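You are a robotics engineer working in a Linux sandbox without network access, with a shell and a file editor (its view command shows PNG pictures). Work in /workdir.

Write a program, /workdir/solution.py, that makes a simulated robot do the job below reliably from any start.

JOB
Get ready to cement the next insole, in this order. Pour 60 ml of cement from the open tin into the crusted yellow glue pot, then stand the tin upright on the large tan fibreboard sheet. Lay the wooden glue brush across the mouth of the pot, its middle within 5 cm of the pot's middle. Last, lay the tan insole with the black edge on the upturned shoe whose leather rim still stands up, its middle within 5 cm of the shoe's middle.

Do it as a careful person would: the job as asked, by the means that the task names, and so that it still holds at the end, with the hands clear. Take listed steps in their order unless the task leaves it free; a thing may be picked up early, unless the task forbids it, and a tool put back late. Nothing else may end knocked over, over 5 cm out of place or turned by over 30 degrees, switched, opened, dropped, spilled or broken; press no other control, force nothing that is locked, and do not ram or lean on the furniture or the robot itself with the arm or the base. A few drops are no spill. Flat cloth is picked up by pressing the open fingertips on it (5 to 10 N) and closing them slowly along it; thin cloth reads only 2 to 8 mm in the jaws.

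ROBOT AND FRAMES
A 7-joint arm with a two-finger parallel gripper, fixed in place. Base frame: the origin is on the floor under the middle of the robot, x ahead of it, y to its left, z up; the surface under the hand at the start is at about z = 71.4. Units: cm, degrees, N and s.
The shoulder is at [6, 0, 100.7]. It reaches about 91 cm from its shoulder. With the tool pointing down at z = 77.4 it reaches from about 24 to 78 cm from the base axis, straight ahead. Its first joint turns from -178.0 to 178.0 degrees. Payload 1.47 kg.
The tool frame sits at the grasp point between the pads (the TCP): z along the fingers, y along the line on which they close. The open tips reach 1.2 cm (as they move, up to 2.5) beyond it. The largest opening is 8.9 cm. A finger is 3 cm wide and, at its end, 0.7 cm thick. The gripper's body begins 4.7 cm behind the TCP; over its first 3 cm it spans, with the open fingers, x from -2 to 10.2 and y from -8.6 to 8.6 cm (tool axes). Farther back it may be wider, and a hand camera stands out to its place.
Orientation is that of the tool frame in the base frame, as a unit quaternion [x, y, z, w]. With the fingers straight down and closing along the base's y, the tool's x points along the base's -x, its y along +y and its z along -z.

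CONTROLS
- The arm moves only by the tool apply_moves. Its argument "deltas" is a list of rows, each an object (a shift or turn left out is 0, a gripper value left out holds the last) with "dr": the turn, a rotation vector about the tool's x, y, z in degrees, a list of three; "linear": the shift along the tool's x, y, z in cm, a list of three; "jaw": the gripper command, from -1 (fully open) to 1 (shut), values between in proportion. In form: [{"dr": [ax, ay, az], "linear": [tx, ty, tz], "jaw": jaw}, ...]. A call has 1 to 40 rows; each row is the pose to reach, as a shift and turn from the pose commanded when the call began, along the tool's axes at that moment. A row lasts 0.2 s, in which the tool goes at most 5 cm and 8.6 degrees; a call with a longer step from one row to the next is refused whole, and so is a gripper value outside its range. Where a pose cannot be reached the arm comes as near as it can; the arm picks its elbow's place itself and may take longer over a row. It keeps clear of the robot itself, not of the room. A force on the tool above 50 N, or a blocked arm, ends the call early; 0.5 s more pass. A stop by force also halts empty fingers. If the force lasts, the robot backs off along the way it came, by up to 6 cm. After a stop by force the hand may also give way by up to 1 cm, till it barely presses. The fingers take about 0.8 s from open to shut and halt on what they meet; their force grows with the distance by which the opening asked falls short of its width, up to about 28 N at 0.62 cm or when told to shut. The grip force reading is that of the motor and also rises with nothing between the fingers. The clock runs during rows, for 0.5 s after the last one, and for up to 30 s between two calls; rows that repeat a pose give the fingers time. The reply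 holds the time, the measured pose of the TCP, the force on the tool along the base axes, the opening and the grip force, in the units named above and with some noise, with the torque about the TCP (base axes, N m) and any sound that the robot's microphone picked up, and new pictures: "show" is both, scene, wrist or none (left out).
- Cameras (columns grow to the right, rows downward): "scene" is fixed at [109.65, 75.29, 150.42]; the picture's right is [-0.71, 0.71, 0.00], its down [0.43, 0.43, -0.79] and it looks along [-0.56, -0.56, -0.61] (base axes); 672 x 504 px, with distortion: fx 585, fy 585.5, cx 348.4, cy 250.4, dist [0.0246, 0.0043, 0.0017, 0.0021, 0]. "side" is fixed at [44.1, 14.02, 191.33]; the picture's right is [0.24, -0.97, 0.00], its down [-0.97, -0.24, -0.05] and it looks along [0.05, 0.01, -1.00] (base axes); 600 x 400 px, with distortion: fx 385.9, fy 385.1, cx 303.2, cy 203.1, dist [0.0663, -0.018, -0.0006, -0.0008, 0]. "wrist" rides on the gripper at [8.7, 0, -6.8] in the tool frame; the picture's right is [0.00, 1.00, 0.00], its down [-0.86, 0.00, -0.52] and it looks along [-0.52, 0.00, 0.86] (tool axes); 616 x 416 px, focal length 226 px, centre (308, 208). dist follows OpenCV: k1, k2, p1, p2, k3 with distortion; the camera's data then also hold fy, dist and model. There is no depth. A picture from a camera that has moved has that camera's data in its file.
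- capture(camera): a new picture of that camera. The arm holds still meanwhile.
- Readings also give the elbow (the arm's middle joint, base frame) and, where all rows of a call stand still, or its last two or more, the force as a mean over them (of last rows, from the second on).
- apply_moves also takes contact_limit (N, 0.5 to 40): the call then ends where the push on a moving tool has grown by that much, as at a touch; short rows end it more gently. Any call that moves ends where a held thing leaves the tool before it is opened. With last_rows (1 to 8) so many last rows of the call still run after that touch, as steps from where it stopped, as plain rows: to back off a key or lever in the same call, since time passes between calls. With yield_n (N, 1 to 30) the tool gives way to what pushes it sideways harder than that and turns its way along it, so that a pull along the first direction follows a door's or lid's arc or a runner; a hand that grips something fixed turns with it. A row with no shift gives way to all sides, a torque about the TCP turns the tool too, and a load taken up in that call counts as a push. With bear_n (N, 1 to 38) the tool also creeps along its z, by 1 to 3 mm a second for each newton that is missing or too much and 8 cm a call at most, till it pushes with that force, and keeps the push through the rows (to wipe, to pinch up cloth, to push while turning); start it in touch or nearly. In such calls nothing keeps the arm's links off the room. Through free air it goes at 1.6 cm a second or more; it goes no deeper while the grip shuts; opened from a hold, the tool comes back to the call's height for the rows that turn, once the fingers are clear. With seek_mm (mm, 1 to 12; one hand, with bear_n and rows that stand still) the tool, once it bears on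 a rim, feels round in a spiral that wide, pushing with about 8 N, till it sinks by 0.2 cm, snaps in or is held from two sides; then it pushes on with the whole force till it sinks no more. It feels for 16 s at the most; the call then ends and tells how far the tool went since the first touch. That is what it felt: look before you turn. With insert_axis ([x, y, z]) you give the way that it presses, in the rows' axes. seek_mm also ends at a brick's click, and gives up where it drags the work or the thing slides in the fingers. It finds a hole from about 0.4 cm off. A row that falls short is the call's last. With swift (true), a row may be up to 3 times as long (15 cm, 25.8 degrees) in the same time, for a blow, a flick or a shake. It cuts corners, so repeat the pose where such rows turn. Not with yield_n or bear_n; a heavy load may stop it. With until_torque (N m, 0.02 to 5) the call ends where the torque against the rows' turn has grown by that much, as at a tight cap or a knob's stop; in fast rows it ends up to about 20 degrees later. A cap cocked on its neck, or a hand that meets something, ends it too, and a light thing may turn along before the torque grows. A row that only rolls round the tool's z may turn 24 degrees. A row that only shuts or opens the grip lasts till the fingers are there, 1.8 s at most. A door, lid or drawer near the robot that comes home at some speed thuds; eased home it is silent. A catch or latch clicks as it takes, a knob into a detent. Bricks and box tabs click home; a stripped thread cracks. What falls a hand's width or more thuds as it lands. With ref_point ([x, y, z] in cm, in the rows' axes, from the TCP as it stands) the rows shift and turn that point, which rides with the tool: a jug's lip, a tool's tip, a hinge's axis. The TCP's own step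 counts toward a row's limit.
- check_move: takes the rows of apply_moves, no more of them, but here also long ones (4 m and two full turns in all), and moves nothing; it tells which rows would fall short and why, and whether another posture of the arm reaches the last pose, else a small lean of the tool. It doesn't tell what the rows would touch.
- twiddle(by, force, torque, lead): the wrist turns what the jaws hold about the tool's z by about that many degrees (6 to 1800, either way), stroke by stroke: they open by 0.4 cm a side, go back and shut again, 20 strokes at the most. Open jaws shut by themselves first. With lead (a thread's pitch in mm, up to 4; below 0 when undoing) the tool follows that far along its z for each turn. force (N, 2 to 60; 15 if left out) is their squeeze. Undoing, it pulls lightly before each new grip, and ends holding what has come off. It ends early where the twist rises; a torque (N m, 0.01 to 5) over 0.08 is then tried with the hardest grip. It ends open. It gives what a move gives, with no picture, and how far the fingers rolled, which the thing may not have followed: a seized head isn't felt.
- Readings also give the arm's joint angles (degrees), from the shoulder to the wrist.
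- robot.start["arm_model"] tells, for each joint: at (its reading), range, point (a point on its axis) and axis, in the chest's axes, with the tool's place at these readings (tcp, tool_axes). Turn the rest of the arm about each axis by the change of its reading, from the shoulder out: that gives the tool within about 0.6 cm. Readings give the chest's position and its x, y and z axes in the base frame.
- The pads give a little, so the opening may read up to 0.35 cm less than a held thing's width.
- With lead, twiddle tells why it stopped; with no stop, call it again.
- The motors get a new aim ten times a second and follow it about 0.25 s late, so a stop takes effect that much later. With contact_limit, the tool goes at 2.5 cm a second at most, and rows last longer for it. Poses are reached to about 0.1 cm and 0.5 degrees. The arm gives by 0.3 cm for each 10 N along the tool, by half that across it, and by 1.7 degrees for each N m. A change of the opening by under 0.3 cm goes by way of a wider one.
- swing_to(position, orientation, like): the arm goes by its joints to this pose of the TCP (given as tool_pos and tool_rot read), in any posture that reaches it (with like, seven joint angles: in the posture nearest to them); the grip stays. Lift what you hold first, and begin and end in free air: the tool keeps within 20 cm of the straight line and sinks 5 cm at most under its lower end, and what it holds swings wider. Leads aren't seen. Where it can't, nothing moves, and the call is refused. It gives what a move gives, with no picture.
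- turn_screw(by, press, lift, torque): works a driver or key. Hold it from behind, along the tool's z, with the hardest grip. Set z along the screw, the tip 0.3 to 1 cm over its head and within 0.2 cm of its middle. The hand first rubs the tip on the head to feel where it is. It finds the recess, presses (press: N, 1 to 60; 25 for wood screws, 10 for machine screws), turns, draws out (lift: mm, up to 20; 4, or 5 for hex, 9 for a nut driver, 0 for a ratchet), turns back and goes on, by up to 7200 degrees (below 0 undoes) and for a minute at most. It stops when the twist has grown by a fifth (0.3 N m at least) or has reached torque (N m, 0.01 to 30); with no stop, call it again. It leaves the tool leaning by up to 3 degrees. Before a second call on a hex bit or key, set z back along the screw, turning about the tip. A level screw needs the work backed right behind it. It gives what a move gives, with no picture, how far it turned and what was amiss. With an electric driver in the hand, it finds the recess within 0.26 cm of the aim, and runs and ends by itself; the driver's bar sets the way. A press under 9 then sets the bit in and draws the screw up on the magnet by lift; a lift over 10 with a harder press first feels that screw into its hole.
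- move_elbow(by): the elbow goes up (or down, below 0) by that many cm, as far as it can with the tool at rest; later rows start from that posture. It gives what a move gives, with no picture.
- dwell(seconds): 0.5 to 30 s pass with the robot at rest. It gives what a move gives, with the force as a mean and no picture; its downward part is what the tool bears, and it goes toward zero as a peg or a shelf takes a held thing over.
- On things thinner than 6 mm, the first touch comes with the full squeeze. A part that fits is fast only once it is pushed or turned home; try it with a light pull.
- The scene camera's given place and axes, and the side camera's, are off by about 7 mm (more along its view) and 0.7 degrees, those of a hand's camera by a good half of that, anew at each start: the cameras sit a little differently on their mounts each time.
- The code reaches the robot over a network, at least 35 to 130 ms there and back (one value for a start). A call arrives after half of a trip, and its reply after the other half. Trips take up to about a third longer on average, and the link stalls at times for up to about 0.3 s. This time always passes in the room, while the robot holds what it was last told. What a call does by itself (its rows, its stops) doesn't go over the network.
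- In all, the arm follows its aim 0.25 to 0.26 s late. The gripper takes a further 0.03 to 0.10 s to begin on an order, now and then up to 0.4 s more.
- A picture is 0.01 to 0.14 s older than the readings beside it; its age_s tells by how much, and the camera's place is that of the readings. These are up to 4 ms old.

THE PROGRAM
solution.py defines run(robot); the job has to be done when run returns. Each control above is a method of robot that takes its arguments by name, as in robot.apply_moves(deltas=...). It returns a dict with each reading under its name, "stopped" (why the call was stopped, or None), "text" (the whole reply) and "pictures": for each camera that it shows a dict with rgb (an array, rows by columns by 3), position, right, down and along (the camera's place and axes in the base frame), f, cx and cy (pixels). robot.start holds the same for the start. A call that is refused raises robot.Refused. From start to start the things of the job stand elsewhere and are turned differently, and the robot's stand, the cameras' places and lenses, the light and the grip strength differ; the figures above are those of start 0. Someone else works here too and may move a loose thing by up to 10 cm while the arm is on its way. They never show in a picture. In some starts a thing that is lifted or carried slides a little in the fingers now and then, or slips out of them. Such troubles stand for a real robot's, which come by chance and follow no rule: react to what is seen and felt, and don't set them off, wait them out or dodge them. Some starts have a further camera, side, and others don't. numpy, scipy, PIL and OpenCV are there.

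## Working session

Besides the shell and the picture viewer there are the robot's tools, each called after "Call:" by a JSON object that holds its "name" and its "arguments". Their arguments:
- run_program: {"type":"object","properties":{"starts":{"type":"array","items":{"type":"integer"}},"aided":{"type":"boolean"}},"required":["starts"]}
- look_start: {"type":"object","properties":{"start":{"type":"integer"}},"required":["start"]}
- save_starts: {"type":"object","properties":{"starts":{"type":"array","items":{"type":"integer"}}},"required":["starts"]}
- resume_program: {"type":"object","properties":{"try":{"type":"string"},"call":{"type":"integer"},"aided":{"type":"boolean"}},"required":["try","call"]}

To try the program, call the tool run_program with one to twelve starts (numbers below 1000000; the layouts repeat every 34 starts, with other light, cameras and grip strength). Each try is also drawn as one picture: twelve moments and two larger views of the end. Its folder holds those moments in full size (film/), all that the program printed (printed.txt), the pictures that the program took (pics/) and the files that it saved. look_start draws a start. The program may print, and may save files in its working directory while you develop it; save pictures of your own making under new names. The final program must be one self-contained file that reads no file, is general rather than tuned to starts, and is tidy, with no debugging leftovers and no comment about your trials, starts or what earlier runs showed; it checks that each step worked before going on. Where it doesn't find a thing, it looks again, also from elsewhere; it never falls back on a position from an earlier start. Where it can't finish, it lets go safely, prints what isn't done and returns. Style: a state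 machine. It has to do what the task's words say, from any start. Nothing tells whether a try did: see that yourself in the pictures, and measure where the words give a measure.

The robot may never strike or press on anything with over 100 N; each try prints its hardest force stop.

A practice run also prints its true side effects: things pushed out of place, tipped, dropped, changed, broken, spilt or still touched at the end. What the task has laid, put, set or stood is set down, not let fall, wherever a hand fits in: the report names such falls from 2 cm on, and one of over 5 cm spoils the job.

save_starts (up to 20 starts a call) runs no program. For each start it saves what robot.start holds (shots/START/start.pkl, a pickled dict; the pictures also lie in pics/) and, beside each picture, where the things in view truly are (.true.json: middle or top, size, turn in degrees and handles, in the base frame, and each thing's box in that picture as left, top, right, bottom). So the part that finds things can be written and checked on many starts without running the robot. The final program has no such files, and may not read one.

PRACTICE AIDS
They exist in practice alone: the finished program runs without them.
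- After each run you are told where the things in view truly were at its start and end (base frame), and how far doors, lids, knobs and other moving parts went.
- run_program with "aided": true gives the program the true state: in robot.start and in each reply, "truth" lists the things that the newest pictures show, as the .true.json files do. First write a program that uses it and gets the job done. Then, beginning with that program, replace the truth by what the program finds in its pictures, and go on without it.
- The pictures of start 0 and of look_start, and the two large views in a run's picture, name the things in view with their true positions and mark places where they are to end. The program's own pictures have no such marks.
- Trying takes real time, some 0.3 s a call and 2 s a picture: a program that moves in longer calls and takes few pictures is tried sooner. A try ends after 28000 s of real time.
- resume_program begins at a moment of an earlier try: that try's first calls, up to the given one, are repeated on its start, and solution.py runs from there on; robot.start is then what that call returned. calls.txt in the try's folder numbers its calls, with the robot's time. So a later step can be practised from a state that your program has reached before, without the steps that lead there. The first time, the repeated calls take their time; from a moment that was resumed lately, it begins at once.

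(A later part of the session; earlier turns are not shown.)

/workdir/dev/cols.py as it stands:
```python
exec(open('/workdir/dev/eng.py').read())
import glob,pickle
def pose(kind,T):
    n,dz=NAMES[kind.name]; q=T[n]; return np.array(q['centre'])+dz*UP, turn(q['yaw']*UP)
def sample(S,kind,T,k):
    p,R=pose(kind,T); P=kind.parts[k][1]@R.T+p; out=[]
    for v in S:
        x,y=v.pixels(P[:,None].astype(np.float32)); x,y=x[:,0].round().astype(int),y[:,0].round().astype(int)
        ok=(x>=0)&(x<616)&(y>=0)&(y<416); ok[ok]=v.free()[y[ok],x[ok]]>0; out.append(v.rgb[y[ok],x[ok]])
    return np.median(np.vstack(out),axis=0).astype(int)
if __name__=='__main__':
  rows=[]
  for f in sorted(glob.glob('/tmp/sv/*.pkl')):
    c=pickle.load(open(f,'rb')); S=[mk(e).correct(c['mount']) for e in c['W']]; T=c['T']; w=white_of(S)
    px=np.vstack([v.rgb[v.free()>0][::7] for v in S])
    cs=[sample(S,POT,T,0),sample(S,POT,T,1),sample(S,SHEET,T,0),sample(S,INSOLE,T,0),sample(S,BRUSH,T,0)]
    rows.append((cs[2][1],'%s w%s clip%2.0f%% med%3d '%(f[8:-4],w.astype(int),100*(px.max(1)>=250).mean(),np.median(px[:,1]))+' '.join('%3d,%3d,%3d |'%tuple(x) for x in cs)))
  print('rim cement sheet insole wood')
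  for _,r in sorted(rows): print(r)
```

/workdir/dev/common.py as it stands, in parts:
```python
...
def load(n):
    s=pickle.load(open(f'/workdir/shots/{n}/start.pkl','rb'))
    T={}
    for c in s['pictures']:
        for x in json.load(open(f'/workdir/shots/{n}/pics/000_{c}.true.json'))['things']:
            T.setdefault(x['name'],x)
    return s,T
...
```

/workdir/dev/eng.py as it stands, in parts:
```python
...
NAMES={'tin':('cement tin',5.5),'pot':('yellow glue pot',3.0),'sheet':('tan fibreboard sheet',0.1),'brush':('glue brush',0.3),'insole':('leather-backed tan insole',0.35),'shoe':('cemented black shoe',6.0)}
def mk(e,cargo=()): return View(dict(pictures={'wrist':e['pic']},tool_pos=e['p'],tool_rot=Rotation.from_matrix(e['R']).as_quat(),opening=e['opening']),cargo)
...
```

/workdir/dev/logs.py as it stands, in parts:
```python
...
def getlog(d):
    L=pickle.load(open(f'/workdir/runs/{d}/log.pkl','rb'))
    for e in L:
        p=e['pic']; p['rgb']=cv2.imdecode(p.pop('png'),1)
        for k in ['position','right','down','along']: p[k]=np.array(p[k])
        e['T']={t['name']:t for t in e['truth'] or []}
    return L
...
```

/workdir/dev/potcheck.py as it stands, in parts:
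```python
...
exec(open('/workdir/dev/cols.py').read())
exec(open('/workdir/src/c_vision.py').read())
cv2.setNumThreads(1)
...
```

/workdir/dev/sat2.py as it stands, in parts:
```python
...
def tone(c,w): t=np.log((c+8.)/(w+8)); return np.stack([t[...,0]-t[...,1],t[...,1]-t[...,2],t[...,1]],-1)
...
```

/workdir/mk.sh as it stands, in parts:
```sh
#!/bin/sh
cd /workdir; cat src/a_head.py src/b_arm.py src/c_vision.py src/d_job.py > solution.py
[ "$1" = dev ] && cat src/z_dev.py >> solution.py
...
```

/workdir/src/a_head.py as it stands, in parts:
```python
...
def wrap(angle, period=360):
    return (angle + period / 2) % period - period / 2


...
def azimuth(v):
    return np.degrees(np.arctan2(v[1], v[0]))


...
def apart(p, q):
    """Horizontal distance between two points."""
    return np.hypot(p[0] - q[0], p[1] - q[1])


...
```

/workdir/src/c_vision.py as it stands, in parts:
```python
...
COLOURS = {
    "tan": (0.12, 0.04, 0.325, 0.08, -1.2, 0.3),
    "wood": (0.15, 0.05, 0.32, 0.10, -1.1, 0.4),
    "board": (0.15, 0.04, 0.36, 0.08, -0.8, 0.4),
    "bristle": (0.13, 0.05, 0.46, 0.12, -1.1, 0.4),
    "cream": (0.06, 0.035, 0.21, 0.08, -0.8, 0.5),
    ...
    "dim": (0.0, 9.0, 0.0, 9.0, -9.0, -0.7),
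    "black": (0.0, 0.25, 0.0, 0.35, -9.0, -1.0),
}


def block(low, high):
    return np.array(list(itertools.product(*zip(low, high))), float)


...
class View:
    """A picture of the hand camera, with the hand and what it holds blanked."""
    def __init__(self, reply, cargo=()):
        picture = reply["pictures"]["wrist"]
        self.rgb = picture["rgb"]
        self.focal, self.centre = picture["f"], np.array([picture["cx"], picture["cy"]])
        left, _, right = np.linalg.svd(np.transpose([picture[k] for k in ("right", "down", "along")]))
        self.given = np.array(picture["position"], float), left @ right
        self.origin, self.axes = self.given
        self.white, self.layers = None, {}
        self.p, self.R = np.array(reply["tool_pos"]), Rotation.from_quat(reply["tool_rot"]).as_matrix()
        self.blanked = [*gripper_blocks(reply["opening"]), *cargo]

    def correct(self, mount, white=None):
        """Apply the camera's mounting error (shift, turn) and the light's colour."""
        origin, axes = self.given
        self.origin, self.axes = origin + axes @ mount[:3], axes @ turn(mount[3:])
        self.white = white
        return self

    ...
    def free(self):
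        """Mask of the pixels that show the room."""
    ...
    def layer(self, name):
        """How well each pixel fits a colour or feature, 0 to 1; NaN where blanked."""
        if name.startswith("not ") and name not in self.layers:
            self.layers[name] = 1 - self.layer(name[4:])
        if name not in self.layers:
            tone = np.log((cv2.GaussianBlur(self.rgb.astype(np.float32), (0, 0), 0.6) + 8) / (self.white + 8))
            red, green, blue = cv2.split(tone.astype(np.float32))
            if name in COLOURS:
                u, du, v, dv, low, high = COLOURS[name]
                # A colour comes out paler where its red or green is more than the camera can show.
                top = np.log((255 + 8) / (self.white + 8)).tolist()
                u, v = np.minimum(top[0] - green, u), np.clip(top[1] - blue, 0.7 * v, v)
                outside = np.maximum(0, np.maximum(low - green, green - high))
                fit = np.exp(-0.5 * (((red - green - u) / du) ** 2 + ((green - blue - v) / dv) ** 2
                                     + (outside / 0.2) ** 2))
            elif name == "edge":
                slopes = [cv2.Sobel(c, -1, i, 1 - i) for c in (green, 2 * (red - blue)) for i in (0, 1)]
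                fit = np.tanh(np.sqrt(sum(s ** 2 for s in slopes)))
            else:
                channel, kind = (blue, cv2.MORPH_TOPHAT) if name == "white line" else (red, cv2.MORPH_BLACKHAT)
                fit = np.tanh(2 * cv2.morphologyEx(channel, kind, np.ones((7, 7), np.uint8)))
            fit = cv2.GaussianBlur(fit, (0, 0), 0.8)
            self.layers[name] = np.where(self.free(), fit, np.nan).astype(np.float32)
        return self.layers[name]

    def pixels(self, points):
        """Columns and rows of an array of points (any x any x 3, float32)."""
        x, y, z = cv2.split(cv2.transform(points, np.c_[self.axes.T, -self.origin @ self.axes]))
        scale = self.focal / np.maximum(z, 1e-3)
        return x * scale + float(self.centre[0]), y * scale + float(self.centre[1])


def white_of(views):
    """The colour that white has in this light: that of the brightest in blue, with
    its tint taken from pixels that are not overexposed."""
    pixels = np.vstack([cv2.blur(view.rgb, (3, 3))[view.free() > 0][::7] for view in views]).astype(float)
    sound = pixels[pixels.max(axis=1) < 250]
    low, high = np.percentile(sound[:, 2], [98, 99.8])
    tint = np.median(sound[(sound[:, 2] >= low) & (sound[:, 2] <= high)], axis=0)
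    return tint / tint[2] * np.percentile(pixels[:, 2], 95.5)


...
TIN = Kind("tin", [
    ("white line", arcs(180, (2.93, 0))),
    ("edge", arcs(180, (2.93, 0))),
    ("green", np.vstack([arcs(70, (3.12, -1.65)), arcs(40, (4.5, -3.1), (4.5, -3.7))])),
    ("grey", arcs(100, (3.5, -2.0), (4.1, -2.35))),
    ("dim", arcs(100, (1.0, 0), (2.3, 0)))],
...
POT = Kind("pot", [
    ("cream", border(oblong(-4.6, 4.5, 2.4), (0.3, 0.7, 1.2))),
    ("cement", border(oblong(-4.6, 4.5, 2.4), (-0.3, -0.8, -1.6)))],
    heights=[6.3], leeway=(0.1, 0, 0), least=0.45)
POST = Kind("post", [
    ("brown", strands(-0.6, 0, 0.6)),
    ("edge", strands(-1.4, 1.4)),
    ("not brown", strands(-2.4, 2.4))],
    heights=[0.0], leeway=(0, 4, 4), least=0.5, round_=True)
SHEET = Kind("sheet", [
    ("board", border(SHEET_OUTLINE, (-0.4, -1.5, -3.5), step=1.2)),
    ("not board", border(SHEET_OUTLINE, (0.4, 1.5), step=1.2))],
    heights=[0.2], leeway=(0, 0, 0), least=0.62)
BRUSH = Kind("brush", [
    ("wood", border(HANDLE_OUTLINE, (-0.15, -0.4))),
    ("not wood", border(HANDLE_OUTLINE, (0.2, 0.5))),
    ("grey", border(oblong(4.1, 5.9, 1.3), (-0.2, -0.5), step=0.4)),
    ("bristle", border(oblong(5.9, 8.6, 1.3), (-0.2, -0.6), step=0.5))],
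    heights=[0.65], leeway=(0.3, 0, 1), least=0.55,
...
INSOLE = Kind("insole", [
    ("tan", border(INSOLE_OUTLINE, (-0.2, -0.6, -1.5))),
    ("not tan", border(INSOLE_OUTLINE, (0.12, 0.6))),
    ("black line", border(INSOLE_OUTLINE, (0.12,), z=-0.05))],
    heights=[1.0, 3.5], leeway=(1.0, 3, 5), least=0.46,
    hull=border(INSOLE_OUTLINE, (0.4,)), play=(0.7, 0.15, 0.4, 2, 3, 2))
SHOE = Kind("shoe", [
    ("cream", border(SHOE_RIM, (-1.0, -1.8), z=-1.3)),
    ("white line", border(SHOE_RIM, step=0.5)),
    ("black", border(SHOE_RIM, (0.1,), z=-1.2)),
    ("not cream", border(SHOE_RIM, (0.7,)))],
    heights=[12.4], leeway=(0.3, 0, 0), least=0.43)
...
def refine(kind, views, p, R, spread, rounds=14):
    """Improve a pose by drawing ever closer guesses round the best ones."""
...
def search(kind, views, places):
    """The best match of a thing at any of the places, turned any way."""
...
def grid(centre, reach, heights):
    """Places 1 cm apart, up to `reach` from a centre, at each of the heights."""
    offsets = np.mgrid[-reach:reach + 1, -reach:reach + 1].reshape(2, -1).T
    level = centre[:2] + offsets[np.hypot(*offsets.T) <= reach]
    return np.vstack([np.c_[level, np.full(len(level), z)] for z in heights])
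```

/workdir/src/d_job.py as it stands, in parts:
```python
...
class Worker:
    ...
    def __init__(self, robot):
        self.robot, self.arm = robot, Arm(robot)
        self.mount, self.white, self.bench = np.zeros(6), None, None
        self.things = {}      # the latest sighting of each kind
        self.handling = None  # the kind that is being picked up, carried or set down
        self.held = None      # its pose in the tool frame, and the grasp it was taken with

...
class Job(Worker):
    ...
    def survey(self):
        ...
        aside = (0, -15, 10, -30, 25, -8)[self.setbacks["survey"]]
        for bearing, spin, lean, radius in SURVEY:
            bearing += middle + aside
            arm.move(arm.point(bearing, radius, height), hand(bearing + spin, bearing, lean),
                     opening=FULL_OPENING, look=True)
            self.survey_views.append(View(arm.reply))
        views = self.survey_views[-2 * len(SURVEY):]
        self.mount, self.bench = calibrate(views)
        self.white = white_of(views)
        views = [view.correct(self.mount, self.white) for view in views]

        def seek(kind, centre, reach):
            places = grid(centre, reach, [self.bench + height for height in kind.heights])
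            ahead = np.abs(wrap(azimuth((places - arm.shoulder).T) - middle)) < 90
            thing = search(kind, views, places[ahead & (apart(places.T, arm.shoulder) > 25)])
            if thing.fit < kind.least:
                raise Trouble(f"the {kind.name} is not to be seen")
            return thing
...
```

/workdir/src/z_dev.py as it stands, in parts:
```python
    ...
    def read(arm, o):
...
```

```bash
cd /workdir && cp solution.py out/solution_run032.py && cp -r src out/src_run032 && python3 - <<'E'
import re
s=open('src/c_vision.py').read()
def rep(a,b,n=1):
    global s
    assert s.count(a)==n,(a,s.count(a)); s=s.replace(a,b)
rep('''    "black": (0.0, 0.25, 0.0, 0.35, -9.0, -1.0),
}
''','''    "black": (0.0, 0.25, 0.0, 0.35, -9.0, -1.0),
}
WARMEST = 0.5     # log(red/blue) of the warmest bright surfaces, on the scale of that table
''')
rep("self.white, self.layers = None, {}","self.light, self.layers = None, {}")
rep('''    def correct(self, mount, white=None):
        """Apply the camera's mounting error (shift, turn) and the light's colour."""''','''    def correct(self, mount, light=None):
        """Apply the camera's mounting error (shift, turn) and the light."""''')
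rep("        self.white = white\n","        self.light = light\n")
rep('''            tone = np.log((cv2.GaussianBlur(self.rgb.astype(np.float32), (0, 0), 0.6) + 8) / (self.white + 8))
            red, green, blue = cv2.split(tone.astype(np.float32))
            if name in COLOURS:
                u, du, v, dv, low, high = COLOURS[name]
''','''            smooth = cv2.GaussianBlur(self.rgb.astype(np.float32), (0, 0), 0.6)
            red, green, blue = cv2.split(tone(smooth, self.light.white))
            if name in COLOURS:
                *chroma, low, high = COLOURS[name]
                u, du, v, dv = (self.light.vividness * value for value in chroma)
''')
rep("top = np.log((255 + 8) / (self.white + 8)).tolist()","top = tone(255, self.light.white)")
rep('''def block(low, high):''','''def tone(rgb, white):
    """Log brightness against white, channel by channel."""
    return np.log((rgb + 8) / (white + 8)).astype(np.float32)


def block(low, high):''')
rep('''def white_of(views):
    """The colour that white has in this light: that of the brightest in blue, with
    its tint taken from pixels that are not overexposed."""''','''def light_of(views):
    """How colours come out in this light. White is the brightest in blue, with its
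    tint taken from pixels that are not overexposed; strong light washes colours out."""''')
rep('''    return tint / tint[2] * np.percentile(pixels[:, 2], 95.5)
''','''    white = tint / tint[2] * np.percentile(pixels[:, 2], 95.5)
    red, green, blue = tone(pixels, white).T
    warmest = np.percentile((red - blue)[green > -0.2], 98)
    return Thing(white=white, vividness=float(np.clip(warmest / WARMEST, 0.5, 1.4)))
''')
open('src/c_vision.py','w').write(s)
s=open('src/d_job.py').read()
s=s.replace('self.white','self.light').replace('white_of','light_of')
open('src/d_job.py','w').write(s)
E
grep -n "white" src/d_job.py src/z_dev.py; sed -i 's/white_of/light_of/' dev/eng.py
cat > dev/viv.py <<'E'
__name__='x'
exec(open('/workdir/dev/cols.py').read())
from multiprocessing import get_context
cv2.setNumThreads(1)
KS=(TIN,POT,SHEET,BRUSH,INSOLE,SHOE,POST)
def fits(c,vivid):
    S=[mk(e).correct(c['mount']) for e in c['W']]; L=light_of(S); s=L.vividness
    if not vivid: L.vividness=1.0
    S=[v.correct(c['mount'],L) for v in S]; T=c['T']; out=[]
    for k in KS:
        if k is POST: out.append(search(k,S,grid(pose(POT,T)[0],14,[c['bench']])).fit)
        elif NAMES[k.name][0] not in T: out.append(np.nan)
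        else:
            p,R=pose(k,T); out.append(refine(k,S,p,R,k.spread,rounds=10).fit)
    return s,out
rows={}
for f in sorted(glob.glob('/tmp/sv/*.pkl')):
    c=pickle.load(open(f,'rb')); s,b=fits(c,True); rows[f[8:-4]]=(s,fits(c,False)[1],b)
A,B=(np.array([r[i] for r in rows.values()]) for i in (1,2)); np.set_printoptions(precision=2,suppress=True)
print([k.name for k in KS],[k.least for k in KS])
for n,X in (('old',A),('new',B)): print(n,'min',np.nanmin(X,0),'p10',np.nanpercentile(X,10,axis=0),'med',np.nanmedian(X,0))
o=sorted(rows,key=lambda n:rows[n][0])
for n in o[:6]+o[-4:]: print(n,'%.2f'%rows[n][0],np.array(rows[n][1]),np.array(rows[n][2]))
E
time python3 dev/viv.py
```

```text
['tin', 'pot', 'sheet', 'brush', 'insole', 'shoe', 'post'] [0.41, 0.45, 0.62, 0.55, 0.46, 0.43, 0.5]
old min [0.47 0.56 0.53 0.52 0.52 0.48 0.59] p10 [0.5  0.66 0.81 0.67 0.55 0.51 0.62] med [0.55 0.7  0.87 0.72 0.59 0.53 0.66]
new min [0.47 0.53 0.75 0.64 0.54 0.46 0.53] p10 [0.5  0.67 0.84 0.69 0.55 0.51 0.61] med [0.55 0.7  0.88 0.73 0.59 0.53 0.66]
3089 0.78 [ nan 0.56 0.53 0.52 0.52 0.48 0.65] [ nan 0.53 0.82 0.64 0.6  0.46 0.53]
146 0.81 [0.55 0.64 0.69 0.64 0.52 0.54 0.68] [0.56 0.6  0.82 0.68 0.58 0.51 0.56]
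141 0.82 [0.59 0.66 0.74 0.76 0.56 0.54 0.69] [0.6  0.6  0.75 0.8  0.6  0.52 0.6 ]
2050 0.89 [ nan 0.68 0.79 0.65 0.6  0.57 0.68] [ nan 0.68 0.9  0.73 0.64 0.57 0.64]
213 0.89 [0.5  0.66 0.78 0.7  0.52 0.51 0.67] [0.5  0.7  0.89 0.75 0.55 0.51 0.66]
1050 0.90 [ nan 0.7  0.81 0.65 0.55 0.51 0.72] [ nan 0.68 0.86 0.73 0.58 0.5  0.67]
142 1.09 [0.53 0.66 0.83 0.77 0.65 0.53 0.61] [0.54 0.71 0.89 0.75 0.64 0.55 0.66]
128 1.09 [0.56 0.69 0.85 0.68 0.59 0.53 0.65] [0.56 0.71 0.89 0.68 0.58 0.55 0.68]
2056 1.09 [ nan 0.67 0.81 0.75 0.59 0.54 0.61] [ nan 0.71 0.88 0.69 0.58 0.56 0.66]
140 1.11 [0.53 0.67 0.81 0.75 0.59 0.48 0.64] [0.53 0.72 0.88 0.73 0.58 0.5  0.68]
real	8m32.843s
user	9m34.760s
sys	0m15.771s
```

```bash
cd /workdir && python3 - <<'E'
s=open('src/c_vision.py').read()
a='''                u, du, v, dv = (self.light.vividness * value for value in chroma)
'''
b='''                u, du, v, dv = (value * (self.light.vividness if high > 0 else 1) for value in chroma)
'''
assert a in s; s=s.replace(a,b).replace("strong light washes colours out.","strong light makes bright colours paler.")
open('src/c_vision.py','w').write(s)
E
cat > dev/viv2.py <<'E'
exec(open('/workdir/dev/cols.py').read().split("if __name__")[0])
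from multiprocessing import Pool
cv2.setNumThreads(1)
KS=(TIN,POT,SHEET,BRUSH,INSOLE,SHOE)
def wash(rgb,k):
    "more or less light through a soft shoulder"
    x=np.minimum(rgb/255.,0.995)**2.2; x=k*x/(1-x); return (255*(x/(1+x))**(1/2.2)).round().astype(np.uint8)
def one(a):
    n,k,vivid=a; c=pickle.load(open(f'/tmp/sv/{n}.pkl','rb'))
    for e in c['W']:
        if k!=1: e['pic']['rgb']=wash(e['pic']['rgb'],k)
    S=[mk(e).correct(c['mount']) for e in c['W']]; L=light_of(S); s=L.vividness
    if not vivid: L.vividness=1.0
    S=[v.correct(c['mount'],L) for v in S]; T=c['T']; out=[]; b=c['bench']
    sh=np.array([6,0,100.]); mid=np.mean([azimuth(v.origin-sh) for v in S])
    for kind in KS:
        pl=grid(sh,92,[b+h for h in kind.heights]); pl=pl[(apart(pl.T,sh)>25)&(np.abs(wrap(azimuth((pl-sh).T)-mid))<90)]
        if NAMES[kind.name][0] in T: p,R=pose(kind,T); t=refine(kind,S,p,R,kind.spread,rounds=10)
        else: t=search(kind,S,pl)
        f=search(kind,S,pl[apart(pl.T,t.p)>8])
        out.append('%s %.2f/%.2f%s'%(kind.name,t.fit,f.fit,'!' if t.fit<kind.least or f.fit>t.fit else ' '))
    out.append('post %.2f'%search(POST,S,grid(pose(POT,T)[0],24,[b])).fit)
    return '%4s x%.1f %s s %.2f '%(n,k,'new' if vivid else 'old',s)+' '.join(out)
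if __name__=='__main__':
    print([(k.name,k.least) for k in KS])
    with Pool(2) as p:
        for r in p.imap(one,eval(sys.argv[1])): print(r,flush=True)
E
export OMP_NUM_THREADS=1 OPENBLAS_NUM_THREADS=1; time python3 dev/viv2.py "[(n,k,v) for n,k in ((3089,1),(146,1),(141,1),(140,1),(3089,1.6),(146,1.6),(140,0.5),(128,0.5)) for v in (0,1)]"
```

```text
[('tin', 0.41), ('pot', 0.45), ('sheet', 0.62), ('brush', 0.55), ('insole', 0.46), ('shoe', 0.43)]
3089 x1.0 old s 0.78 tin 0.46/0.29  pot 0.56/0.32  sheet 0.53/0.51! brush 0.52/0.53! insole 0.52/0.42  shoe 0.48/0.41  post 0.65
3089 x1.0 new s 0.78 tin 0.46/0.29  pot 0.62/0.31  sheet 0.82/0.82  brush 0.64/0.58  insole 0.60/0.45  shoe 0.49/0.36  post 0.65
 146 x1.0 old s 0.81 tin 0.55/0.31  pot 0.64/0.34  sheet 0.69/0.69  brush 0.64/0.57  insole 0.52/0.45  shoe 0.54/0.41  post 0.68
 146 x1.0 new s 0.81 tin 0.55/0.30  pot 0.66/0.31  sheet 0.82/0.82  brush 0.68/0.61  insole 0.58/0.51  shoe 0.53/0.36  post 0.68
 141 x1.0 old s 0.82 tin 0.59/0.35  pot 0.66/0.36  sheet 0.74/0.67  brush 0.76/0.65  insole 0.56/0.44  shoe 0.54/0.46  post 0.69
 141 x1.0 new s 0.82 tin 0.59/0.32  pot 0.67/0.31  sheet 0.75/0.71  brush 0.80/0.66  insole 0.60/0.47  shoe 0.53/0.43  post 0.69
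 140 x1.0 old s 1.11 tin 0.53/0.31  pot 0.67/0.26  sheet 0.81/0.81  brush 0.75/0.64  insole 0.59/0.46  shoe 0.48/0.40  post 0.64
 140 x1.0 new s 1.11 tin 0.54/0.32  pot 0.67/0.29  sheet 0.88/0.88  brush 0.73/0.63  insole 0.58/0.46  shoe 0.49/0.40  post 0.64
3089 x1.6 old s 0.65 tin 0.44/0.29  pot 0.45/0.29  sheet 0.35/0.52! brush 0.45/0.50! insole 0.39/0.31! shoe 0.42/0.40! post 0.64
3089 x1.6 new s 0.65 tin 0.43/0.27  pot 0.51/0.32  sheet 0.74/0.57  brush 0.58/0.56  insole 0.60/0.45  shoe 0.45/0.36  post 0.64
 146 x1.6 old s 0.65 tin 0.53/0.31  pot 0.51/0.32  sheet 0.61/0.57! brush 0.59/0.53  insole 0.40/0.41! shoe 0.48/0.40  post 0.67
 146 x1.6 new s 0.65 tin 0.52/0.30  pot 0.55/0.32  sheet 0.78/0.78  brush 0.63/0.59  insole 0.56/0.49  shoe 0.50/0.37  post 0.67
 140 x0.5 old s 1.24 tin 0.55/0.32  pot 0.68/0.24  sheet 0.58/0.64! brush 0.74/0.62  insole 0.57/0.45  shoe 0.49/0.41  post 0.68
 140 x0.5 new s 1.24 tin 0.55/0.33  pot 0.74/0.28  sheet 0.87/0.87  brush 0.73/0.63  insole 0.57/0.46  shoe 0.52/0.39  post 0.68
 128 x0.5 old s 1.31 tin 0.57/0.31  pot 0.61/0.21  sheet 0.44/0.68! brush 0.64/0.54  insole 0.54/0.59! shoe 0.47/0.37  post 0.68
 128 x0.5 new s 1.31 tin 0.58/0.31  pot 0.74/0.26  sheet 0.86/0.86  brush 0.72/0.62  insole 0.58/0.47  shoe 0.56/0.39  post 0.68
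real	2m31.748s
user	4m53.883s
sys	0m1.786s
```

```bash
cd /workdir && export OMP_NUM_THREADS=1 OPENBLAS_NUM_THREADS=1; cat > dev/viv3.py <<'E'
exec(open('/workdir/dev/viv2.py').read().split("def one(a)")[0])
def whole(n):
    c=pickle.load(open(f'/tmp/sv/{n}.pkl','rb')); S=[mk(e).correct(c['mount']) for e in c['W']]; L=light_of(S)
    S=[v.correct(c['mount'],L) for v in S]; T=c['T']; b=c['bench']; out={}
    sh=np.array([6,0,100.]); mid=np.mean([azimuth(v.origin-sh) for v in S])
    for kind in KS:
        pl=grid(sh,92,[b+h for h in kind.heights]); pl=pl[(apart(pl.T,sh)>25)&(np.abs(wrap(azimuth((pl-sh).T)-mid))<90)]
        t=search(kind,S,pl); e=ye=0
        if NAMES[kind.name][0] in T:
            p,R=pose(kind,T); e=apart(p,t.p); ye=0 if kind.round else abs(wrap(t.yaw-azimuth(R[:,0]),180 if kind is POT else 360))
        f=search(kind,S,pl[apart(pl.T,t.p)>16]) if kind in (SHEET,BRUSH) else None
        out[kind.name]=(t.fit,e,ye,f.fit if f else 0,apart(f.p,t.p) if f else 0)
    return n,L.vividness,out
if __name__=='__main__':
    with Pool(2) as p: R=p.map(whole,sorted(f[8:-4] for f in glob.glob('/tmp/sv/*.pkl')))
    pickle.dump(R,open('/tmp/whole.pkl','wb'))
    for k in KS:
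        a=np.array([r[2][k.name] for r in R]); m=a[:,0]-a[:,3]
        print('%-6s least %.2f fit min %.2f (%s) med %.2f  err max %.1f (%s) yaw max %.0f (%s) rival max %.2f, least margin %.2f (%s, %.0f cm off)'%(k.name,k.least,a[:,0].min(),R[a[:,0].argmin()][0],np.median(a[:,0]),a[:,1].max(),R[a[:,1].argmax()][0],a[:,2].max(),R[a[:,2].argmax()][0],a[:,3].max(),m.min(),R[m.argmin()][0],a[m.argmin(),4]))
E
time python3 dev/viv3.py
```

```text
Still running in the background as job /tmp/bash_jobs.1000/4d0599e3d8b3 (pid 11021).
```

```bash
cd /workdir && export OMP_NUM_THREADS=1 OPENBLAS_NUM_THREADS=1; cat > dev/viv4.py <<'E'
exec(open('/workdir/dev/viv2.py').read().split("def one(a)")[0])
from collections import defaultdict
def one(a):
    d,kk=a; res={}
    W=[e for e in getlog(d) if e['cam']=='wrist']; T={}
    m=pickle.load(open('/tmp/sv/%s.pkl'%d.split('start')[1],'rb'))['mount']
    for e in W:
        T={**T,**e['T']}; e['TT']=T
        if kk!=1: e['pic']['rgb']=wash(e['pic']['rgb'],kk)
    L=light_of([mk(e).correct(m) for e in W if e['label'].endswith('survey')][:7]); L0=Thing(white=L.white,vividness=1.0)
    def add(n,kind,e,cargo,p,R): res.setdefault((kind.name,n),[]).append([refine(kind,[mk(e,cargo).correct(m,l)],p,R,kind.spread/2,rounds=7).fit for l in (L0,L)])
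    for e in W:
        l=e['label']; T=e['TT']; K={'tin':TIN,'brush':BRUSH,'insole':INSOLE}; k=None
        if 'find' in l or 'recover' in l: continue
        if 'check_lies' in l: continue
        if l.startswith('take_') and 'approach' in l: n,k='far',K[l.split('/')[0][5:]]
        elif l.startswith('take_') and not len(e['cargo']): n,k='near',K[l.split('/')[0][5:]]
        elif 'approach' in l: n,k='far',{'pour':POT,'stand_tin':SHEET,'lay_brush':POT,'lay_insole':SHOE}[l.split('/')[0]]
        if k: add(n,k,e,e['cargo'],*pose(k,T))
        if len(e['cargo']) and e['opening']>0.3:
            kind=TIN if e['opening']<1.3 else BRUSH if e['opening']<3 else INSOLE; H=e['cargo'][0]
            A=np.linalg.lstsq(np.c_[kind.hull,np.ones(len(kind.hull))],H,rcond=None)[0]; x,y=A[0],A[1]
            add('hold',kind,e,(),e['p']+e['R']@A[3],e['R']@np.c_[x,y,np.cross(x,y)])
    return '%s x%.1f s %.2f '%(d[9:],kk,L.vividness)+' '.join('%s.%s %.2f>%.2f'%(k[0][:3],k[1][0],*np.min(v,0)) for k,v in sorted(res.items()))
if __name__=='__main__':
    D=lambda n: pickle.load(open(f'/tmp/sv/{n}.pkl','rb'))['d']
    with Pool(2) as p:
        for r in p.imap(one,[(D(n),k) for n,k in ((146,1),(141,1),(130,1),(140,1),(142,1),(128,1),(146,1.5),(141,1.5),(130,2.2),(140,0.6))]): print(r,flush=True)
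E
time python3 dev/viv4.py
```

```text
146 x1.0 s 0.81 
141 x1.0 s 0.82 
130 x1.0 s 0.91 bru.f 0.82>0.87 bru.h 0.67>0.58 bru.n 0.79>0.74 ins.f 0.67>0.69 ins.h 0.42>0.39 ins.n 0.67>0.67 pot.f 0.73>0.74 she.f 0.92>0.94 sho.f 0.59>0.57 tin.f 0.62>0.62 tin.h 0.41>0.41 tin.n 0.64>0.64
140 x1.0 s 1.11 bru.f 0.88>0.87 bru.h 0.58>0.69 bru.n 0.77>0.85 ins.f 0.66>0.65 ins.h 0.39>0.43 ins.n 0.64>0.66 pot.f 0.72>0.72 she.f 0.80>0.90 sho.f 0.57>0.59 tin.f 0.63>0.63 tin.h 0.38>0.38 tin.n 0.62>0.62
142 x1.0 s 1.09 bru.f 0.82>0.78 bru.h 0.55>0.65 bru.n 0.70>0.80 ins.f 0.71>0.71 ins.h 0.44>0.46 ins.n 0.68>0.69 pot.f 0.72>0.73 she.f 0.85>0.95 sho.f 0.56>0.58 tin.f 0.66>0.66 tin.h 0.39>0.39 tin.n 0.65>0.65
128 x1.0 s 1.09 bru.f 0.88>0.87 bru.h 0.53>0.64 bru.n 0.75>0.82 ins.f 0.67>0.66 ins.h 0.38>0.40 ins.n 0.65>0.67 pot.f 0.74>0.73 she.f 0.88>0.95 sho.f 0.58>0.61 tin.f 0.62>0.62 tin.h 0.39>0.40 tin.n 0.63>0.63
146 x1.5 s 0.66 
141 x1.5 s 0.67 
130 x2.2 s 0.63 bru.f 0.59>0.75 bru.h 0.53>0.36 bru.n 0.69>0.60 ins.f 0.44>0.68 ins.h 0.36>0.35 ins.n 0.51>0.64 pot.f 0.52>0.65 she.f 0.32>0.85 sho.f 0.48>0.51 tin.f 0.59>0.58 tin.h 0.41>0.40 tin.n 0.60>0.59
140 x0.6 s 1.21 bru.f 0.86>0.86 bru.h 0.57>0.73 bru.n 0.73>0.90 ins.f 0.64>0.65 ins.h 0.40>0.46 ins.n 0.63>0.66 pot.f 0.75>0.76 she.f 0.60>0.90 sho.f 0.57>0.62 tin.f 0.64>0.64 tin.h 0.39>0.39 tin.n 0.64>0.64
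real	0m44.102s
user	0m35.504s
sys	0m7.693s
```

```bash
cd /workdir && kill -- -$(cat /tmp/bash_jobs.1000/4d0599e3d8b3/pid); export OMP_NUM_THREADS=1 OPENBLAS_NUM_THREADS=1
cat > dev/viv5.py <<'E'
# colour of each part against its brightness, by start
exec(open('/workdir/dev/viv2.py').read().split("def one(a)")[0])
def med(v,kind,k,p,R):
    P=kind.parts[k][1]; x,y=v.pixels((P@R.T+p)[:,None].astype(np.float32)); x,y=x[:,0].round().astype(int),y[:,0].round().astype(int)
    ok=(x>=0)&(x<616)&(y>=0)&(y<416); ok[ok]=v.free()[y[ok],x[ok]]>0
    if ok.sum()<4: return np.full(3,np.nan)
    t=tone(cv2.GaussianBlur(v.rgb,(0,0),.6)[y[ok],x[ok]].astype(float),v.light.white); return np.median(np.c_[t[:,0]-t[:,1],t[:,1]-t[:,2],t[:,1]],0)
def one(d):
    W=[e for e in getlog(d) if e['cam']=='wrist']; T={}; res={}
    m=pickle.load(open('/tmp/sv/%s.pkl'%d.split('start')[1],'rb'))['mount']
    for e in W: T={**T,**e['T']}; e['TT']=T
    L=light_of([mk(e).correct(m) for e in W if e['label'].endswith('survey')][:7])
    def add(n,kind,e,cargo,p,R):
        if kind is TIN: return
        v=mk(e,cargo).correct(m,L); t=refine(kind,[v],p,R,kind.spread/3,rounds=5)
        for k,(l,_) in enumerate(kind.parts):
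            if l in COLOURS and l not in('grey','black'): res.setdefault((kind.name,l,n),[]).append(med(v,kind,k,t.p,t.R))
    for e in W:
        l=e['label']; T=e['TT']; K={'tin':TIN,'brush':BRUSH,'insole':INSOLE}; k=None
        if 'find' in l or 'recover' in l or 'check_lies' in l: continue
        if l.startswith('take_') and 'approach' in l: n,k='far',K[l.split('/')[0][5:]]
        elif l.startswith('take_') and not len(e['cargo']): n,k='near',K[l.split('/')[0][5:]]
        elif 'approach' in l: n,k='far',{'pour':POT,'stand_tin':SHEET,'lay_brush':POT,'lay_insole':SHOE}[l.split('/')[0]]
        if k: add(n,k,e,e['cargo'],*pose(k,T))
        if len(e['cargo']) and e['opening']>1.3:
            kind=BRUSH if e['opening']<3 else INSOLE; H=e['cargo'][0]
            A=np.linalg.lstsq(np.c_[kind.hull,np.ones(len(kind.hull))],H,rcond=None)[0]; x,y=A[0],A[1]
            add('hold',kind,e,(),e['p']+e['R']@A[3],e['R']@np.c_[x,y,np.cross(x,y)])
    return L.vividness,{k:np.nanmean(v,0) for k,v in res.items()}
if __name__=='__main__':
    ds=[pickle.load(open(f,'rb'))['d'] for f in glob.glob('/tmp/sv/*.pkl') if int(f[8:-4])<1000]
    with Pool(2) as p: R=p.map(one,ds)
    for k in sorted({k for _,r in R for k in r}):
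        a=np.array([[s,*r[k]] for s,r in R if k in r]); a=a[np.isfinite(a).all(1)]
        if len(a)<5: continue
        cu,cv=np.polyfit(a[:,0]-1,a[:,1],1),np.polyfit(a[:,0]-1,a[:,2],1)
        print('%-26s n%2d bright %.2f  u %.3f (rel slope %.2f)  v %.3f (rel slope %.2f) table'%(' '.join(k),len(a),a[:,3].mean(),cu[1],cu[0]/cu[1],cv[1],cv[0]/cv[1]),COLOURS[k[1]][:4])
E
time python3 dev/viv5.py 2>&1 | grep -v Warn
```

```text
brush bristle far          n29 bright -0.18  u 0.119 (rel slope 1.06)  v 0.430 (rel slope 0.93) table (0.13, 0.05, 0.46, 0.12)
brush bristle hold         n28 bright -0.61  u 0.162 (rel slope 0.77)  v 0.502 (rel slope 0.55) table (0.13, 0.05, 0.46, 0.12)
brush bristle near         n29 bright -0.41  u 0.144 (rel slope 0.81)  v 0.500 (rel slope 0.57) table (0.13, 0.05, 0.46, 0.12)
brush wood far             n29 bright -0.12  u 0.138 (rel slope 1.04)  v 0.298 (rel slope 1.01) table (0.15, 0.05, 0.32, 0.1)
brush wood hold            n28 bright -0.33  u 0.169 (rel slope 0.91)  v 0.357 (rel slope 0.89) table (0.15, 0.05, 0.32, 0.1)
brush wood near            n29 bright -0.18  u 0.153 (rel slope 0.97)  v 0.326 (rel slope 0.98) table (0.15, 0.05, 0.32, 0.1)
insole tan far             n28 bright -0.22  u 0.112 (rel slope 0.83)  v 0.314 (rel slope 0.91) table (0.12, 0.04, 0.325, 0.08)
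insole tan hold            n28 bright -0.44  u 0.131 (rel slope 0.84)  v 0.359 (rel slope 0.66) table (0.12, 0.04, 0.325, 0.08)
insole tan near            n28 bright -0.25  u 0.116 (rel slope 0.82)  v 0.327 (rel slope 0.85) table (0.12, 0.04, 0.325, 0.08)
pot cement far             n39 bright -0.69  u 0.280 (rel slope 0.69)  v 0.668 (rel slope 0.60) table (0.28, 0.1, 0.65, 0.2)
pot cream far              n39 bright -0.00  u 0.052 (rel slope 1.06)  v 0.190 (rel slope 0.88) table (0.06, 0.035, 0.21, 0.08)
sheet board far            n31 bright -0.12  u 0.151 (rel slope 1.06)  v 0.358 (rel slope 0.88) table (0.15, 0.04, 0.36, 0.08)
shoe cream far             n28 bright -0.16  u 0.073 (rel slope 1.14)  v 0.230 (rel slope 0.83) table (0.06, 0.035, 0.21, 0.08)
real	0m28.319s
user	0m40.521s
sys	0m9.038s
```

```bash
cd /workdir && export OMP_NUM_THREADS=1 OPENBLAS_NUM_THREADS=1
cat > dev/viv6.py <<'E'
exec(open('/workdir/dev/viv2.py').read().split("def one(a)")[0])
src=open('/workdir/src/c_vision.py').read()
line=[l for l in src.split('\n') if 'self.light.vividness' in l][0].strip()
VAR={'old':'u, du, v, dv = chroma',
 'Va':'u, du, v, dv = (value * (self.light.vividness if high > 0 else 1) for value in chroma)',
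 'Vb':'u, du, v, dv = chroma; k = self.light.vividness if high > 0 else 1; u, v = u * k, v * k',
 'Vc':'k = self.light.vividness ** np.clip(1 + green, 0, 1); u, du, v, dv = (k * x for x in chroma)',
 'Vd':'k = self.light.vividness ** np.clip(1 + green, 0, 1); u, du, v, dv = chroma; u, v = u * k, v * k',
 'Ve':'k = self.light.vividness ** np.clip(1.15 + 1.5 * green, 0, 1.2); u, du, v, dv = chroma; u, v = u * k, v * k'}
LAYER={}
for n,l in VAR.items():
    g=dict(globals()); exec(src.replace(line,l),g); LAYER[n]=g['View'].layer
def close(a):
    d,kk=a; W=[e for e in getlog(d) if e['cam']=='wrist']; T={}; out=[]
    m=pickle.load(open('/tmp/sv/%s.pkl'%d.split('start')[1],'rb'))['mount']
    for e in W:
        T={**T,**e['T']}; e['TT']=T
        if kk!=1: e['pic']['rgb']=wash(e['pic']['rgb'],kk)
    L=light_of([mk(e).correct(m) for e in W if e['label'].endswith('survey')][:7])
    for var in VAR:
      View.layer=LAYER[var]; res={}
      def add(n,kind,e,cargo,p,R): res.setdefault((kind.name,n),[]).append(refine(kind,[mk(e,cargo).correct(m,L)],p,R,kind.spread/2,rounds=7).fit)
      for e in W:
        l=e['label']; T=e['TT']; K={'tin':TIN,'brush':BRUSH,'insole':INSOLE}; k=None
        if 'find' in l or 'recover' in l or 'check_lies' in l: continue
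        if l.startswith('take_') and 'approach' in l: n,k='far',K[l.split('/')[0][5:]]
        elif l.startswith('take_') and not len(e['cargo']): n,k='near',K[l.split('/')[0][5:]]
        elif 'approach' in l: n,k='far',{'pour':POT,'stand_tin':SHEET,'lay_brush':POT,'lay_insole':SHOE}[l.split('/')[0]]
        if k: add(n,k,e,e['cargo'],*pose(k,T))
        if len(e['cargo']) and e['opening']>0.3:
            kind=TIN if e['opening']<1.3 else BRUSH if e['opening']<3 else INSOLE; H=e['cargo'][0]
            A=np.linalg.lstsq(np.c_[kind.hull,np.ones(len(kind.hull))],H,rcond=None)[0]; x,y=A[0],A[1]
            add('hold',kind,e,(),e['p']+e['R']@A[3],e['R']@np.c_[x,y,np.cross(x,y)])
      out.append('%s x%.1f s %.2f %3s '%(d[14-5:],kk,L.vividness,var)+' '.join('%s.%s %.2f'%(k[0][:3],k[1][0],min(v)) for k,v in sorted(res.items())))
    return '\n'.join(out)
def wide(a):
    n,k=a; c=pickle.load(open(f'/tmp/sv/{n}.pkl','rb')); res=[]
    for e in c['W']:
        if k!=1: e['pic']['rgb']=wash(e['pic']['rgb'],k)
    for var in VAR:
        View.layer=LAYER[var]
        S=[mk(e).correct(c['mount']) for e in c['W']]; L=light_of(S); S=[v.correct(c['mount'],L) for v in S]; T=c['T']; out=[]; b=c['bench']
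        sh=np.array([6,0,100.]); mid=np.mean([azimuth(v.origin-sh) for v in S])
        for kind in KS[1:]:
            pl=grid(sh,92,[b+h for h in kind.heights]); pl=pl[(apart(pl.T,sh)>25)&(np.abs(wrap(azimuth((pl-sh).T)-mid))<90)]
            p,R=pose(kind,T); t=refine(kind,S,p,R,kind.spread,rounds=10); f=search(kind,S,pl[apart(pl.T,t.p)>(16 if kind is SHEET else 9)])
            out.append('%s %.2f/%.2f%s'%(kind.name,t.fit,f.fit,'!' if t.fit<kind.least or f.fit>t.fit else ' '))
        out.append('post %.2f'%search(POST,S,grid(pose(POT,T)[0],24,[b])).fit)
        res.append('%4s x%.1f %3s s %.2f '%(n,k,var,L.vividness)+' '.join(out))
    return '\n'.join(res)
if __name__=='__main__':
    D=lambda n: pickle.load(open(f'/tmp/sv/{n}.pkl','rb'))['d']
    with Pool(2) as p:
        for r in p.imap(close,[(D(n),k) for n,k in ((130,1),(130,1.5),(130,2.2),(140,0.6))]): print(r,flush=True)
        for r in p.imap(wide,[(3089,1),(3089,1.6),(146,1),(128,0.5)]): print(r,flush=True)
E
time python3 dev/viv6.py
```

```text
130 x1.0 s 0.91 old bru.f 0.82 bru.h 0.67 bru.n 0.79 ins.f 0.67 ins.h 0.42 ins.n 0.67 pot.f 0.73 she.f 0.92 sho.f 0.59 tin.f 0.62 tin.h 0.41 tin.n 0.64
130 x1.0 s 0.91  Va bru.f 0.87 bru.h 0.58 bru.n 0.74 ins.f 0.69 ins.h 0.39 ins.n 0.67 pot.f 0.74 she.f 0.94 sho.f 0.57 tin.f 0.62 tin.h 0.41 tin.n 0.64
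130 x1.0 s 0.91  Vb bru.f 0.88 bru.h 0.61 bru.n 0.76 ins.f 0.69 ins.h 0.40 ins.n 0.67 pot.f 0.76 she.f 0.93 sho.f 0.58 tin.f 0.63 tin.h 0.41 tin.n 0.64
130 x1.0 s 0.91  Vc bru.f 0.87 bru.h 0.64 bru.n 0.77 ins.f 0.68 ins.h 0.41 ins.n 0.68 pot.f 0.75 she.f 0.95 sho.f 0.58 tin.f 0.63 tin.h 0.41 tin.n 0.64
130 x1.0 s 0.91  Vd bru.f 0.88 bru.h 0.65 bru.n 0.78 ins.f 0.69 ins.h 0.42 ins.n 0.68 pot.f 0.76 she.f 0.94 sho.f 0.58 tin.f 0.64 tin.h 0.41 tin.n 0.65
130 x1.0 s 0.91  Ve bru.f 0.88 bru.h 0.66 bru.n 0.78 ins.f 0.69 ins.h 0.42 ins.n 0.68 pot.f 0.76 she.f 0.94 sho.f 0.58 tin.f 0.64 tin.h 0.41 tin.n 0.65
130 x1.5 s 0.75 old bru.f 0.63 bru.h 0.62 bru.n 0.73 ins.f 0.56 ins.h 0.39 ins.n 0.60 pot.f 0.62 she.f 0.60 sho.f 0.55 tin.f 0.61 tin.h 0.41 tin.n 0.62
130 x1.5 s 0.75  Va bru.f 0.82 bru.h 0.45 bru.n 0.67 ins.f 0.69 ins.h 0.36 ins.n 0.65 pot.f 0.70 she.f 0.89 sho.f 0.54 tin.f 0.60 tin.h 0.41 tin.n 0.62
130 x1.5 s 0.75  Vb bru.f 0.86 bru.h 0.55 bru.n 0.73 ins.f 0.69 ins.h 0.37 ins.n 0.66 pot.f 0.75 she.f 0.88 sho.f 0.55 tin.f 0.62 tin.h 0.41 tin.n 0.62
130 x1.5 s 0.75  Vc bru.f 0.83 bru.h 0.62 bru.n 0.73 ins.f 0.67 ins.h 0.40 ins.n 0.66 pot.f 0.71 she.f 0.91 sho.f 0.55 tin.f 0.62 tin.h 0.40 tin.n 0.63
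130 x1.5 s 0.75  Vd bru.f 0.86 bru.h 0.65 bru.n 0.78 ins.f 0.68 ins.h 0.41 ins.n 0.67 pot.f 0.76 she.f 0.90 sho.f 0.55 tin.f 0.67 tin.h 0.41 tin.n 0.66
130 x1.5 s 0.75  Ve bru.f 0.87 bru.h 0.65 bru.n 0.78 ins.f 0.68 ins.h 0.42 ins.n 0.67 pot.f 0.78 she.f 0.89 sho.f 0.55 tin.f 0.68 tin.h 0.42 tin.n 0.66
130 x2.2 s 0.63 old bru.f 0.59 bru.h 0.53 bru.n 0.69 ins.f 0.44 ins.h 0.36 ins.n 0.51 pot.f 0.52 she.f 0.32 sho.f 0.48 tin.f 0.59 tin.h 0.41 tin.n 0.60
130 x2.2 s 0.63  Va bru.f 0.75 bru.h 0.36 bru.n 0.60 ins.f 0.68 ins.h 0.35 ins.n 0.64 pot.f 0.65 she.f 0.85 sho.f 0.51 tin.f 0.58 tin.h 0.40 tin.n 0.59
130 x2.2 s 0.63  Vb bru.f 0.82 bru.h 0.52 bru.n 0.71 ins.f 0.68 ins.h 0.36 ins.n 0.65 pot.f 0.72 she.f 0.83 sho.f 0.51 tin.f 0.60 tin.h 0.41 tin.n 0.60
130 x2.2 s 0.63  Vc bru.f 0.76 bru.h 0.57 bru.n 0.67 ins.f 0.65 ins.h 0.39 ins.n 0.64 pot.f 0.65 she.f 0.85 sho.f 0.52 tin.f 0.61 tin.h 0.39 tin.n 0.61
130 x2.2 s 0.63  Vd bru.f 0.83 bru.h 0.63 bru.n 0.76 ins.f 0.67 ins.h 0.40 ins.n 0.66 pot.f 0.74 she.f 0.84 sho.f 0.51 tin.f 0.69 tin.h 0.41 tin.n 0.66
130 x2.2 s 0.63  Ve bru.f 0.85 bru.h 0.63 bru.n 0.76 ins.f 0.67 ins.h 0.41 ins.n 0.66 pot.f 0.78 she.f 0.83 sho.f 0.52 tin.f 0.69 tin.h 0.42 tin.n 0.67
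140 x0.6 s 1.21 old bru.f 0.86 bru.h 0.57 bru.n 0.73 ins.f 0.64 ins.h 0.40 ins.n 0.63 pot.f 0.75 she.f 0.60 sho.f 0.57 tin.f 0.64 tin.h 0.39 tin.n 0.64
140 x0.6 s 1.21  Va bru.f 0.86 bru.h 0.73 bru.n 0.90 ins.f 0.65 ins.h 0.46 ins.n 0.66 pot.f 0.76 she.f 0.90 sho.f 0.62 tin.f 0.64 tin.h 0.39 tin.n 0.64
140 x0.6 s 1.21  Vb bru.f 0.83 bru.h 0.71 bru.n 0.88 ins.f 0.65 ins.h 0.46 ins.n 0.65 pot.f 0.73 she.f 0.90 sho.f 0.62 tin.f 0.64 tin.h 0.39 tin.n 0.63
140 x0.6 s 1.21  Vc bru.f 0.88 bru.h 0.68 bru.n 0.85 ins.f 0.66 ins.h 0.43 ins.n 0.66 pot.f 0.76 she.f 0.88 sho.f 0.61 tin.f 0.64 tin.h 0.39 tin.n 0.63
140 x0.6 s 1.21  Vd bru.f 0.87 bru.h 0.66 bru.n 0.84 ins.f 0.66 ins.h 0.42 ins.n 0.66 pot.f 0.73 she.f 0.88 sho.f 0.61 tin.f 0.60 tin.h 0.39 tin.n 0.61
140 x0.6 s 1.21  Ve bru.f 0.86 bru.h 0.65 bru.n 0.83 ins.f 0.66 ins.h 0.41 ins.n 0.65 pot.f 0.71 she.f 0.89 sho.f 0.61 tin.f 0.60 tin.h 0.39 tin.n 0.61
3089 x1.0 old s 0.78 pot 0.56/0.32  sheet 0.53/0.51! brush 0.52/0.53! insole 0.52/0.42  shoe 0.48/0.41  post 0.65
3089 x1.0  Va s 0.78 pot 0.62/0.31  sheet 0.82/0.61  brush 0.64/0.58  insole 0.60/0.45  shoe 0.49/0.36  post 0.65
3089 x1.0  Vb s 0.78 pot 0.66/0.35  sheet 0.81/0.64  brush 0.71/0.63  insole 0.59/0.48  shoe 0.49/0.38  post 0.65
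3089 x1.0  Vc s 0.78 pot 0.64/0.32  sheet 0.82/0.60  brush 0.64/0.59  insole 0.59/0.45  shoe 0.49/0.37  post 0.66
3089 x1.0  Vd s 0.78 pot 0.68/0.36  sheet 0.81/0.62  brush 0.70/0.63  insole 0.59/0.47  shoe 0.49/0.39  post 0.66
3089 x1.0  Ve s 0.78 pot 0.70/0.36  sheet 0.82/0.63  brush 0.72/0.64  insole 0.59/0.47  shoe 0.49/0.38  post 0.66
3089 x1.6 old s 0.65 pot 0.45/0.29  sheet 0.35/0.52! brush 0.45/0.50! insole 0.39/0.31! shoe 0.42/0.40! post 0.64
3089 x1.6  Va s 0.65 pot 0.51/0.32  sheet 0.74/0.57  brush 0.58/0.56  insole 0.60/0.45  shoe 0.45/0.36  post 0.64
3089 x1.6  Vb s 0.65 pot 0.58/0.37  sheet 0.75/0.65  brush 0.71/0.65  insole 0.58/0.49  shoe 0.46/0.39  post 0.64
3089 x1.6  Vc s 0.65 pot 0.54/0.32  sheet 0.72/0.56  brush 0.59/0.57  insole 0.57/0.44  shoe 0.46/0.38  post 0.64
3089 x1.6  Vd s 0.65 pot 0.64/0.40  sheet 0.75/0.62  brush 0.70/0.62  insole 0.57/0.48  shoe 0.46/0.40  post 0.64
3089 x1.6  Ve s 0.65 pot 0.66/0.39  sheet 0.76/0.63  brush 0.72/0.62  insole 0.57/0.49  shoe 0.46/0.39  post 0.65
 146 x1.0 old s 0.81 pot 0.64/0.34  sheet 0.69/0.58  brush 0.64/0.57  insole 0.52/0.45  shoe 0.54/0.41  post 0.68
 146 x1.0  Va s 0.81 pot 0.66/0.31  sheet 0.82/0.61  brush 0.68/0.61  insole 0.58/0.51  shoe 0.53/0.36  post 0.68
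 146 x1.0  Vb s 0.81 pot 0.68/0.32  sheet 0.78/0.63  brush 0.73/0.65  insole 0.57/0.53  shoe 0.54/0.38  post 0.68
 146 x1.0  Vc s 0.81 pot 0.68/0.31  sheet 0.82/0.60  brush 0.69/0.62  insole 0.56/0.49  shoe 0.54/0.37  post 0.69
 146 x1.0  Vd s 0.81 pot 0.71/0.34  sheet 0.79/0.63  brush 0.73/0.65  insole 0.56/0.51  shoe 0.54/0.38  post 0.68
 146 x1.0  Ve s 0.81 pot 0.72/0.34  sheet 0.78/0.64  brush 0.74/0.65  insole 0.56/0.52  shoe 0.54/0.38  post 0.68
 128 x0.5 old s 1.31 pot 0.61/0.21  sheet 0.44/0.68! brush 0.64/0.54  insole 0.54/0.59! shoe 0.47/0.37  post 0.68
 128 x0.5  Va s 1.31 pot 0.74/0.25  sheet 0.86/0.52  brush 0.72/0.62  insole 0.58/0.47  shoe 0.56/0.39  post 0.68
 128 x0.5  Vb s 1.31 pot 0.71/0.22  sheet 0.84/0.51  brush 0.64/0.54  insole 0.58/0.47  shoe 0.55/0.37  post 0.68
 128 x0.5  Vc s 1.31 pot 0.73/0.24  sheet 0.82/0.60  brush 0.69/0.59  insole 0.60/0.50  shoe 0.56/0.37  post 0.68
 128 x0.5  Vd s 1.31 pot 0.70/0.22  sheet 0.80/0.57  brush 0.63/0.55  insole 0.60/0.49  shoe 0.54/0.37  post 0.68
 128 x0.5  Ve s 1.31 pot 0.69/0.22  sheet 0.81/0.57  brush 0.61/0.54  insole 0.60/0.49  shoe 0.54/0.37  post 0.68
real	3m38.924s
user	7m0.002s
sys	0m9.132s
```

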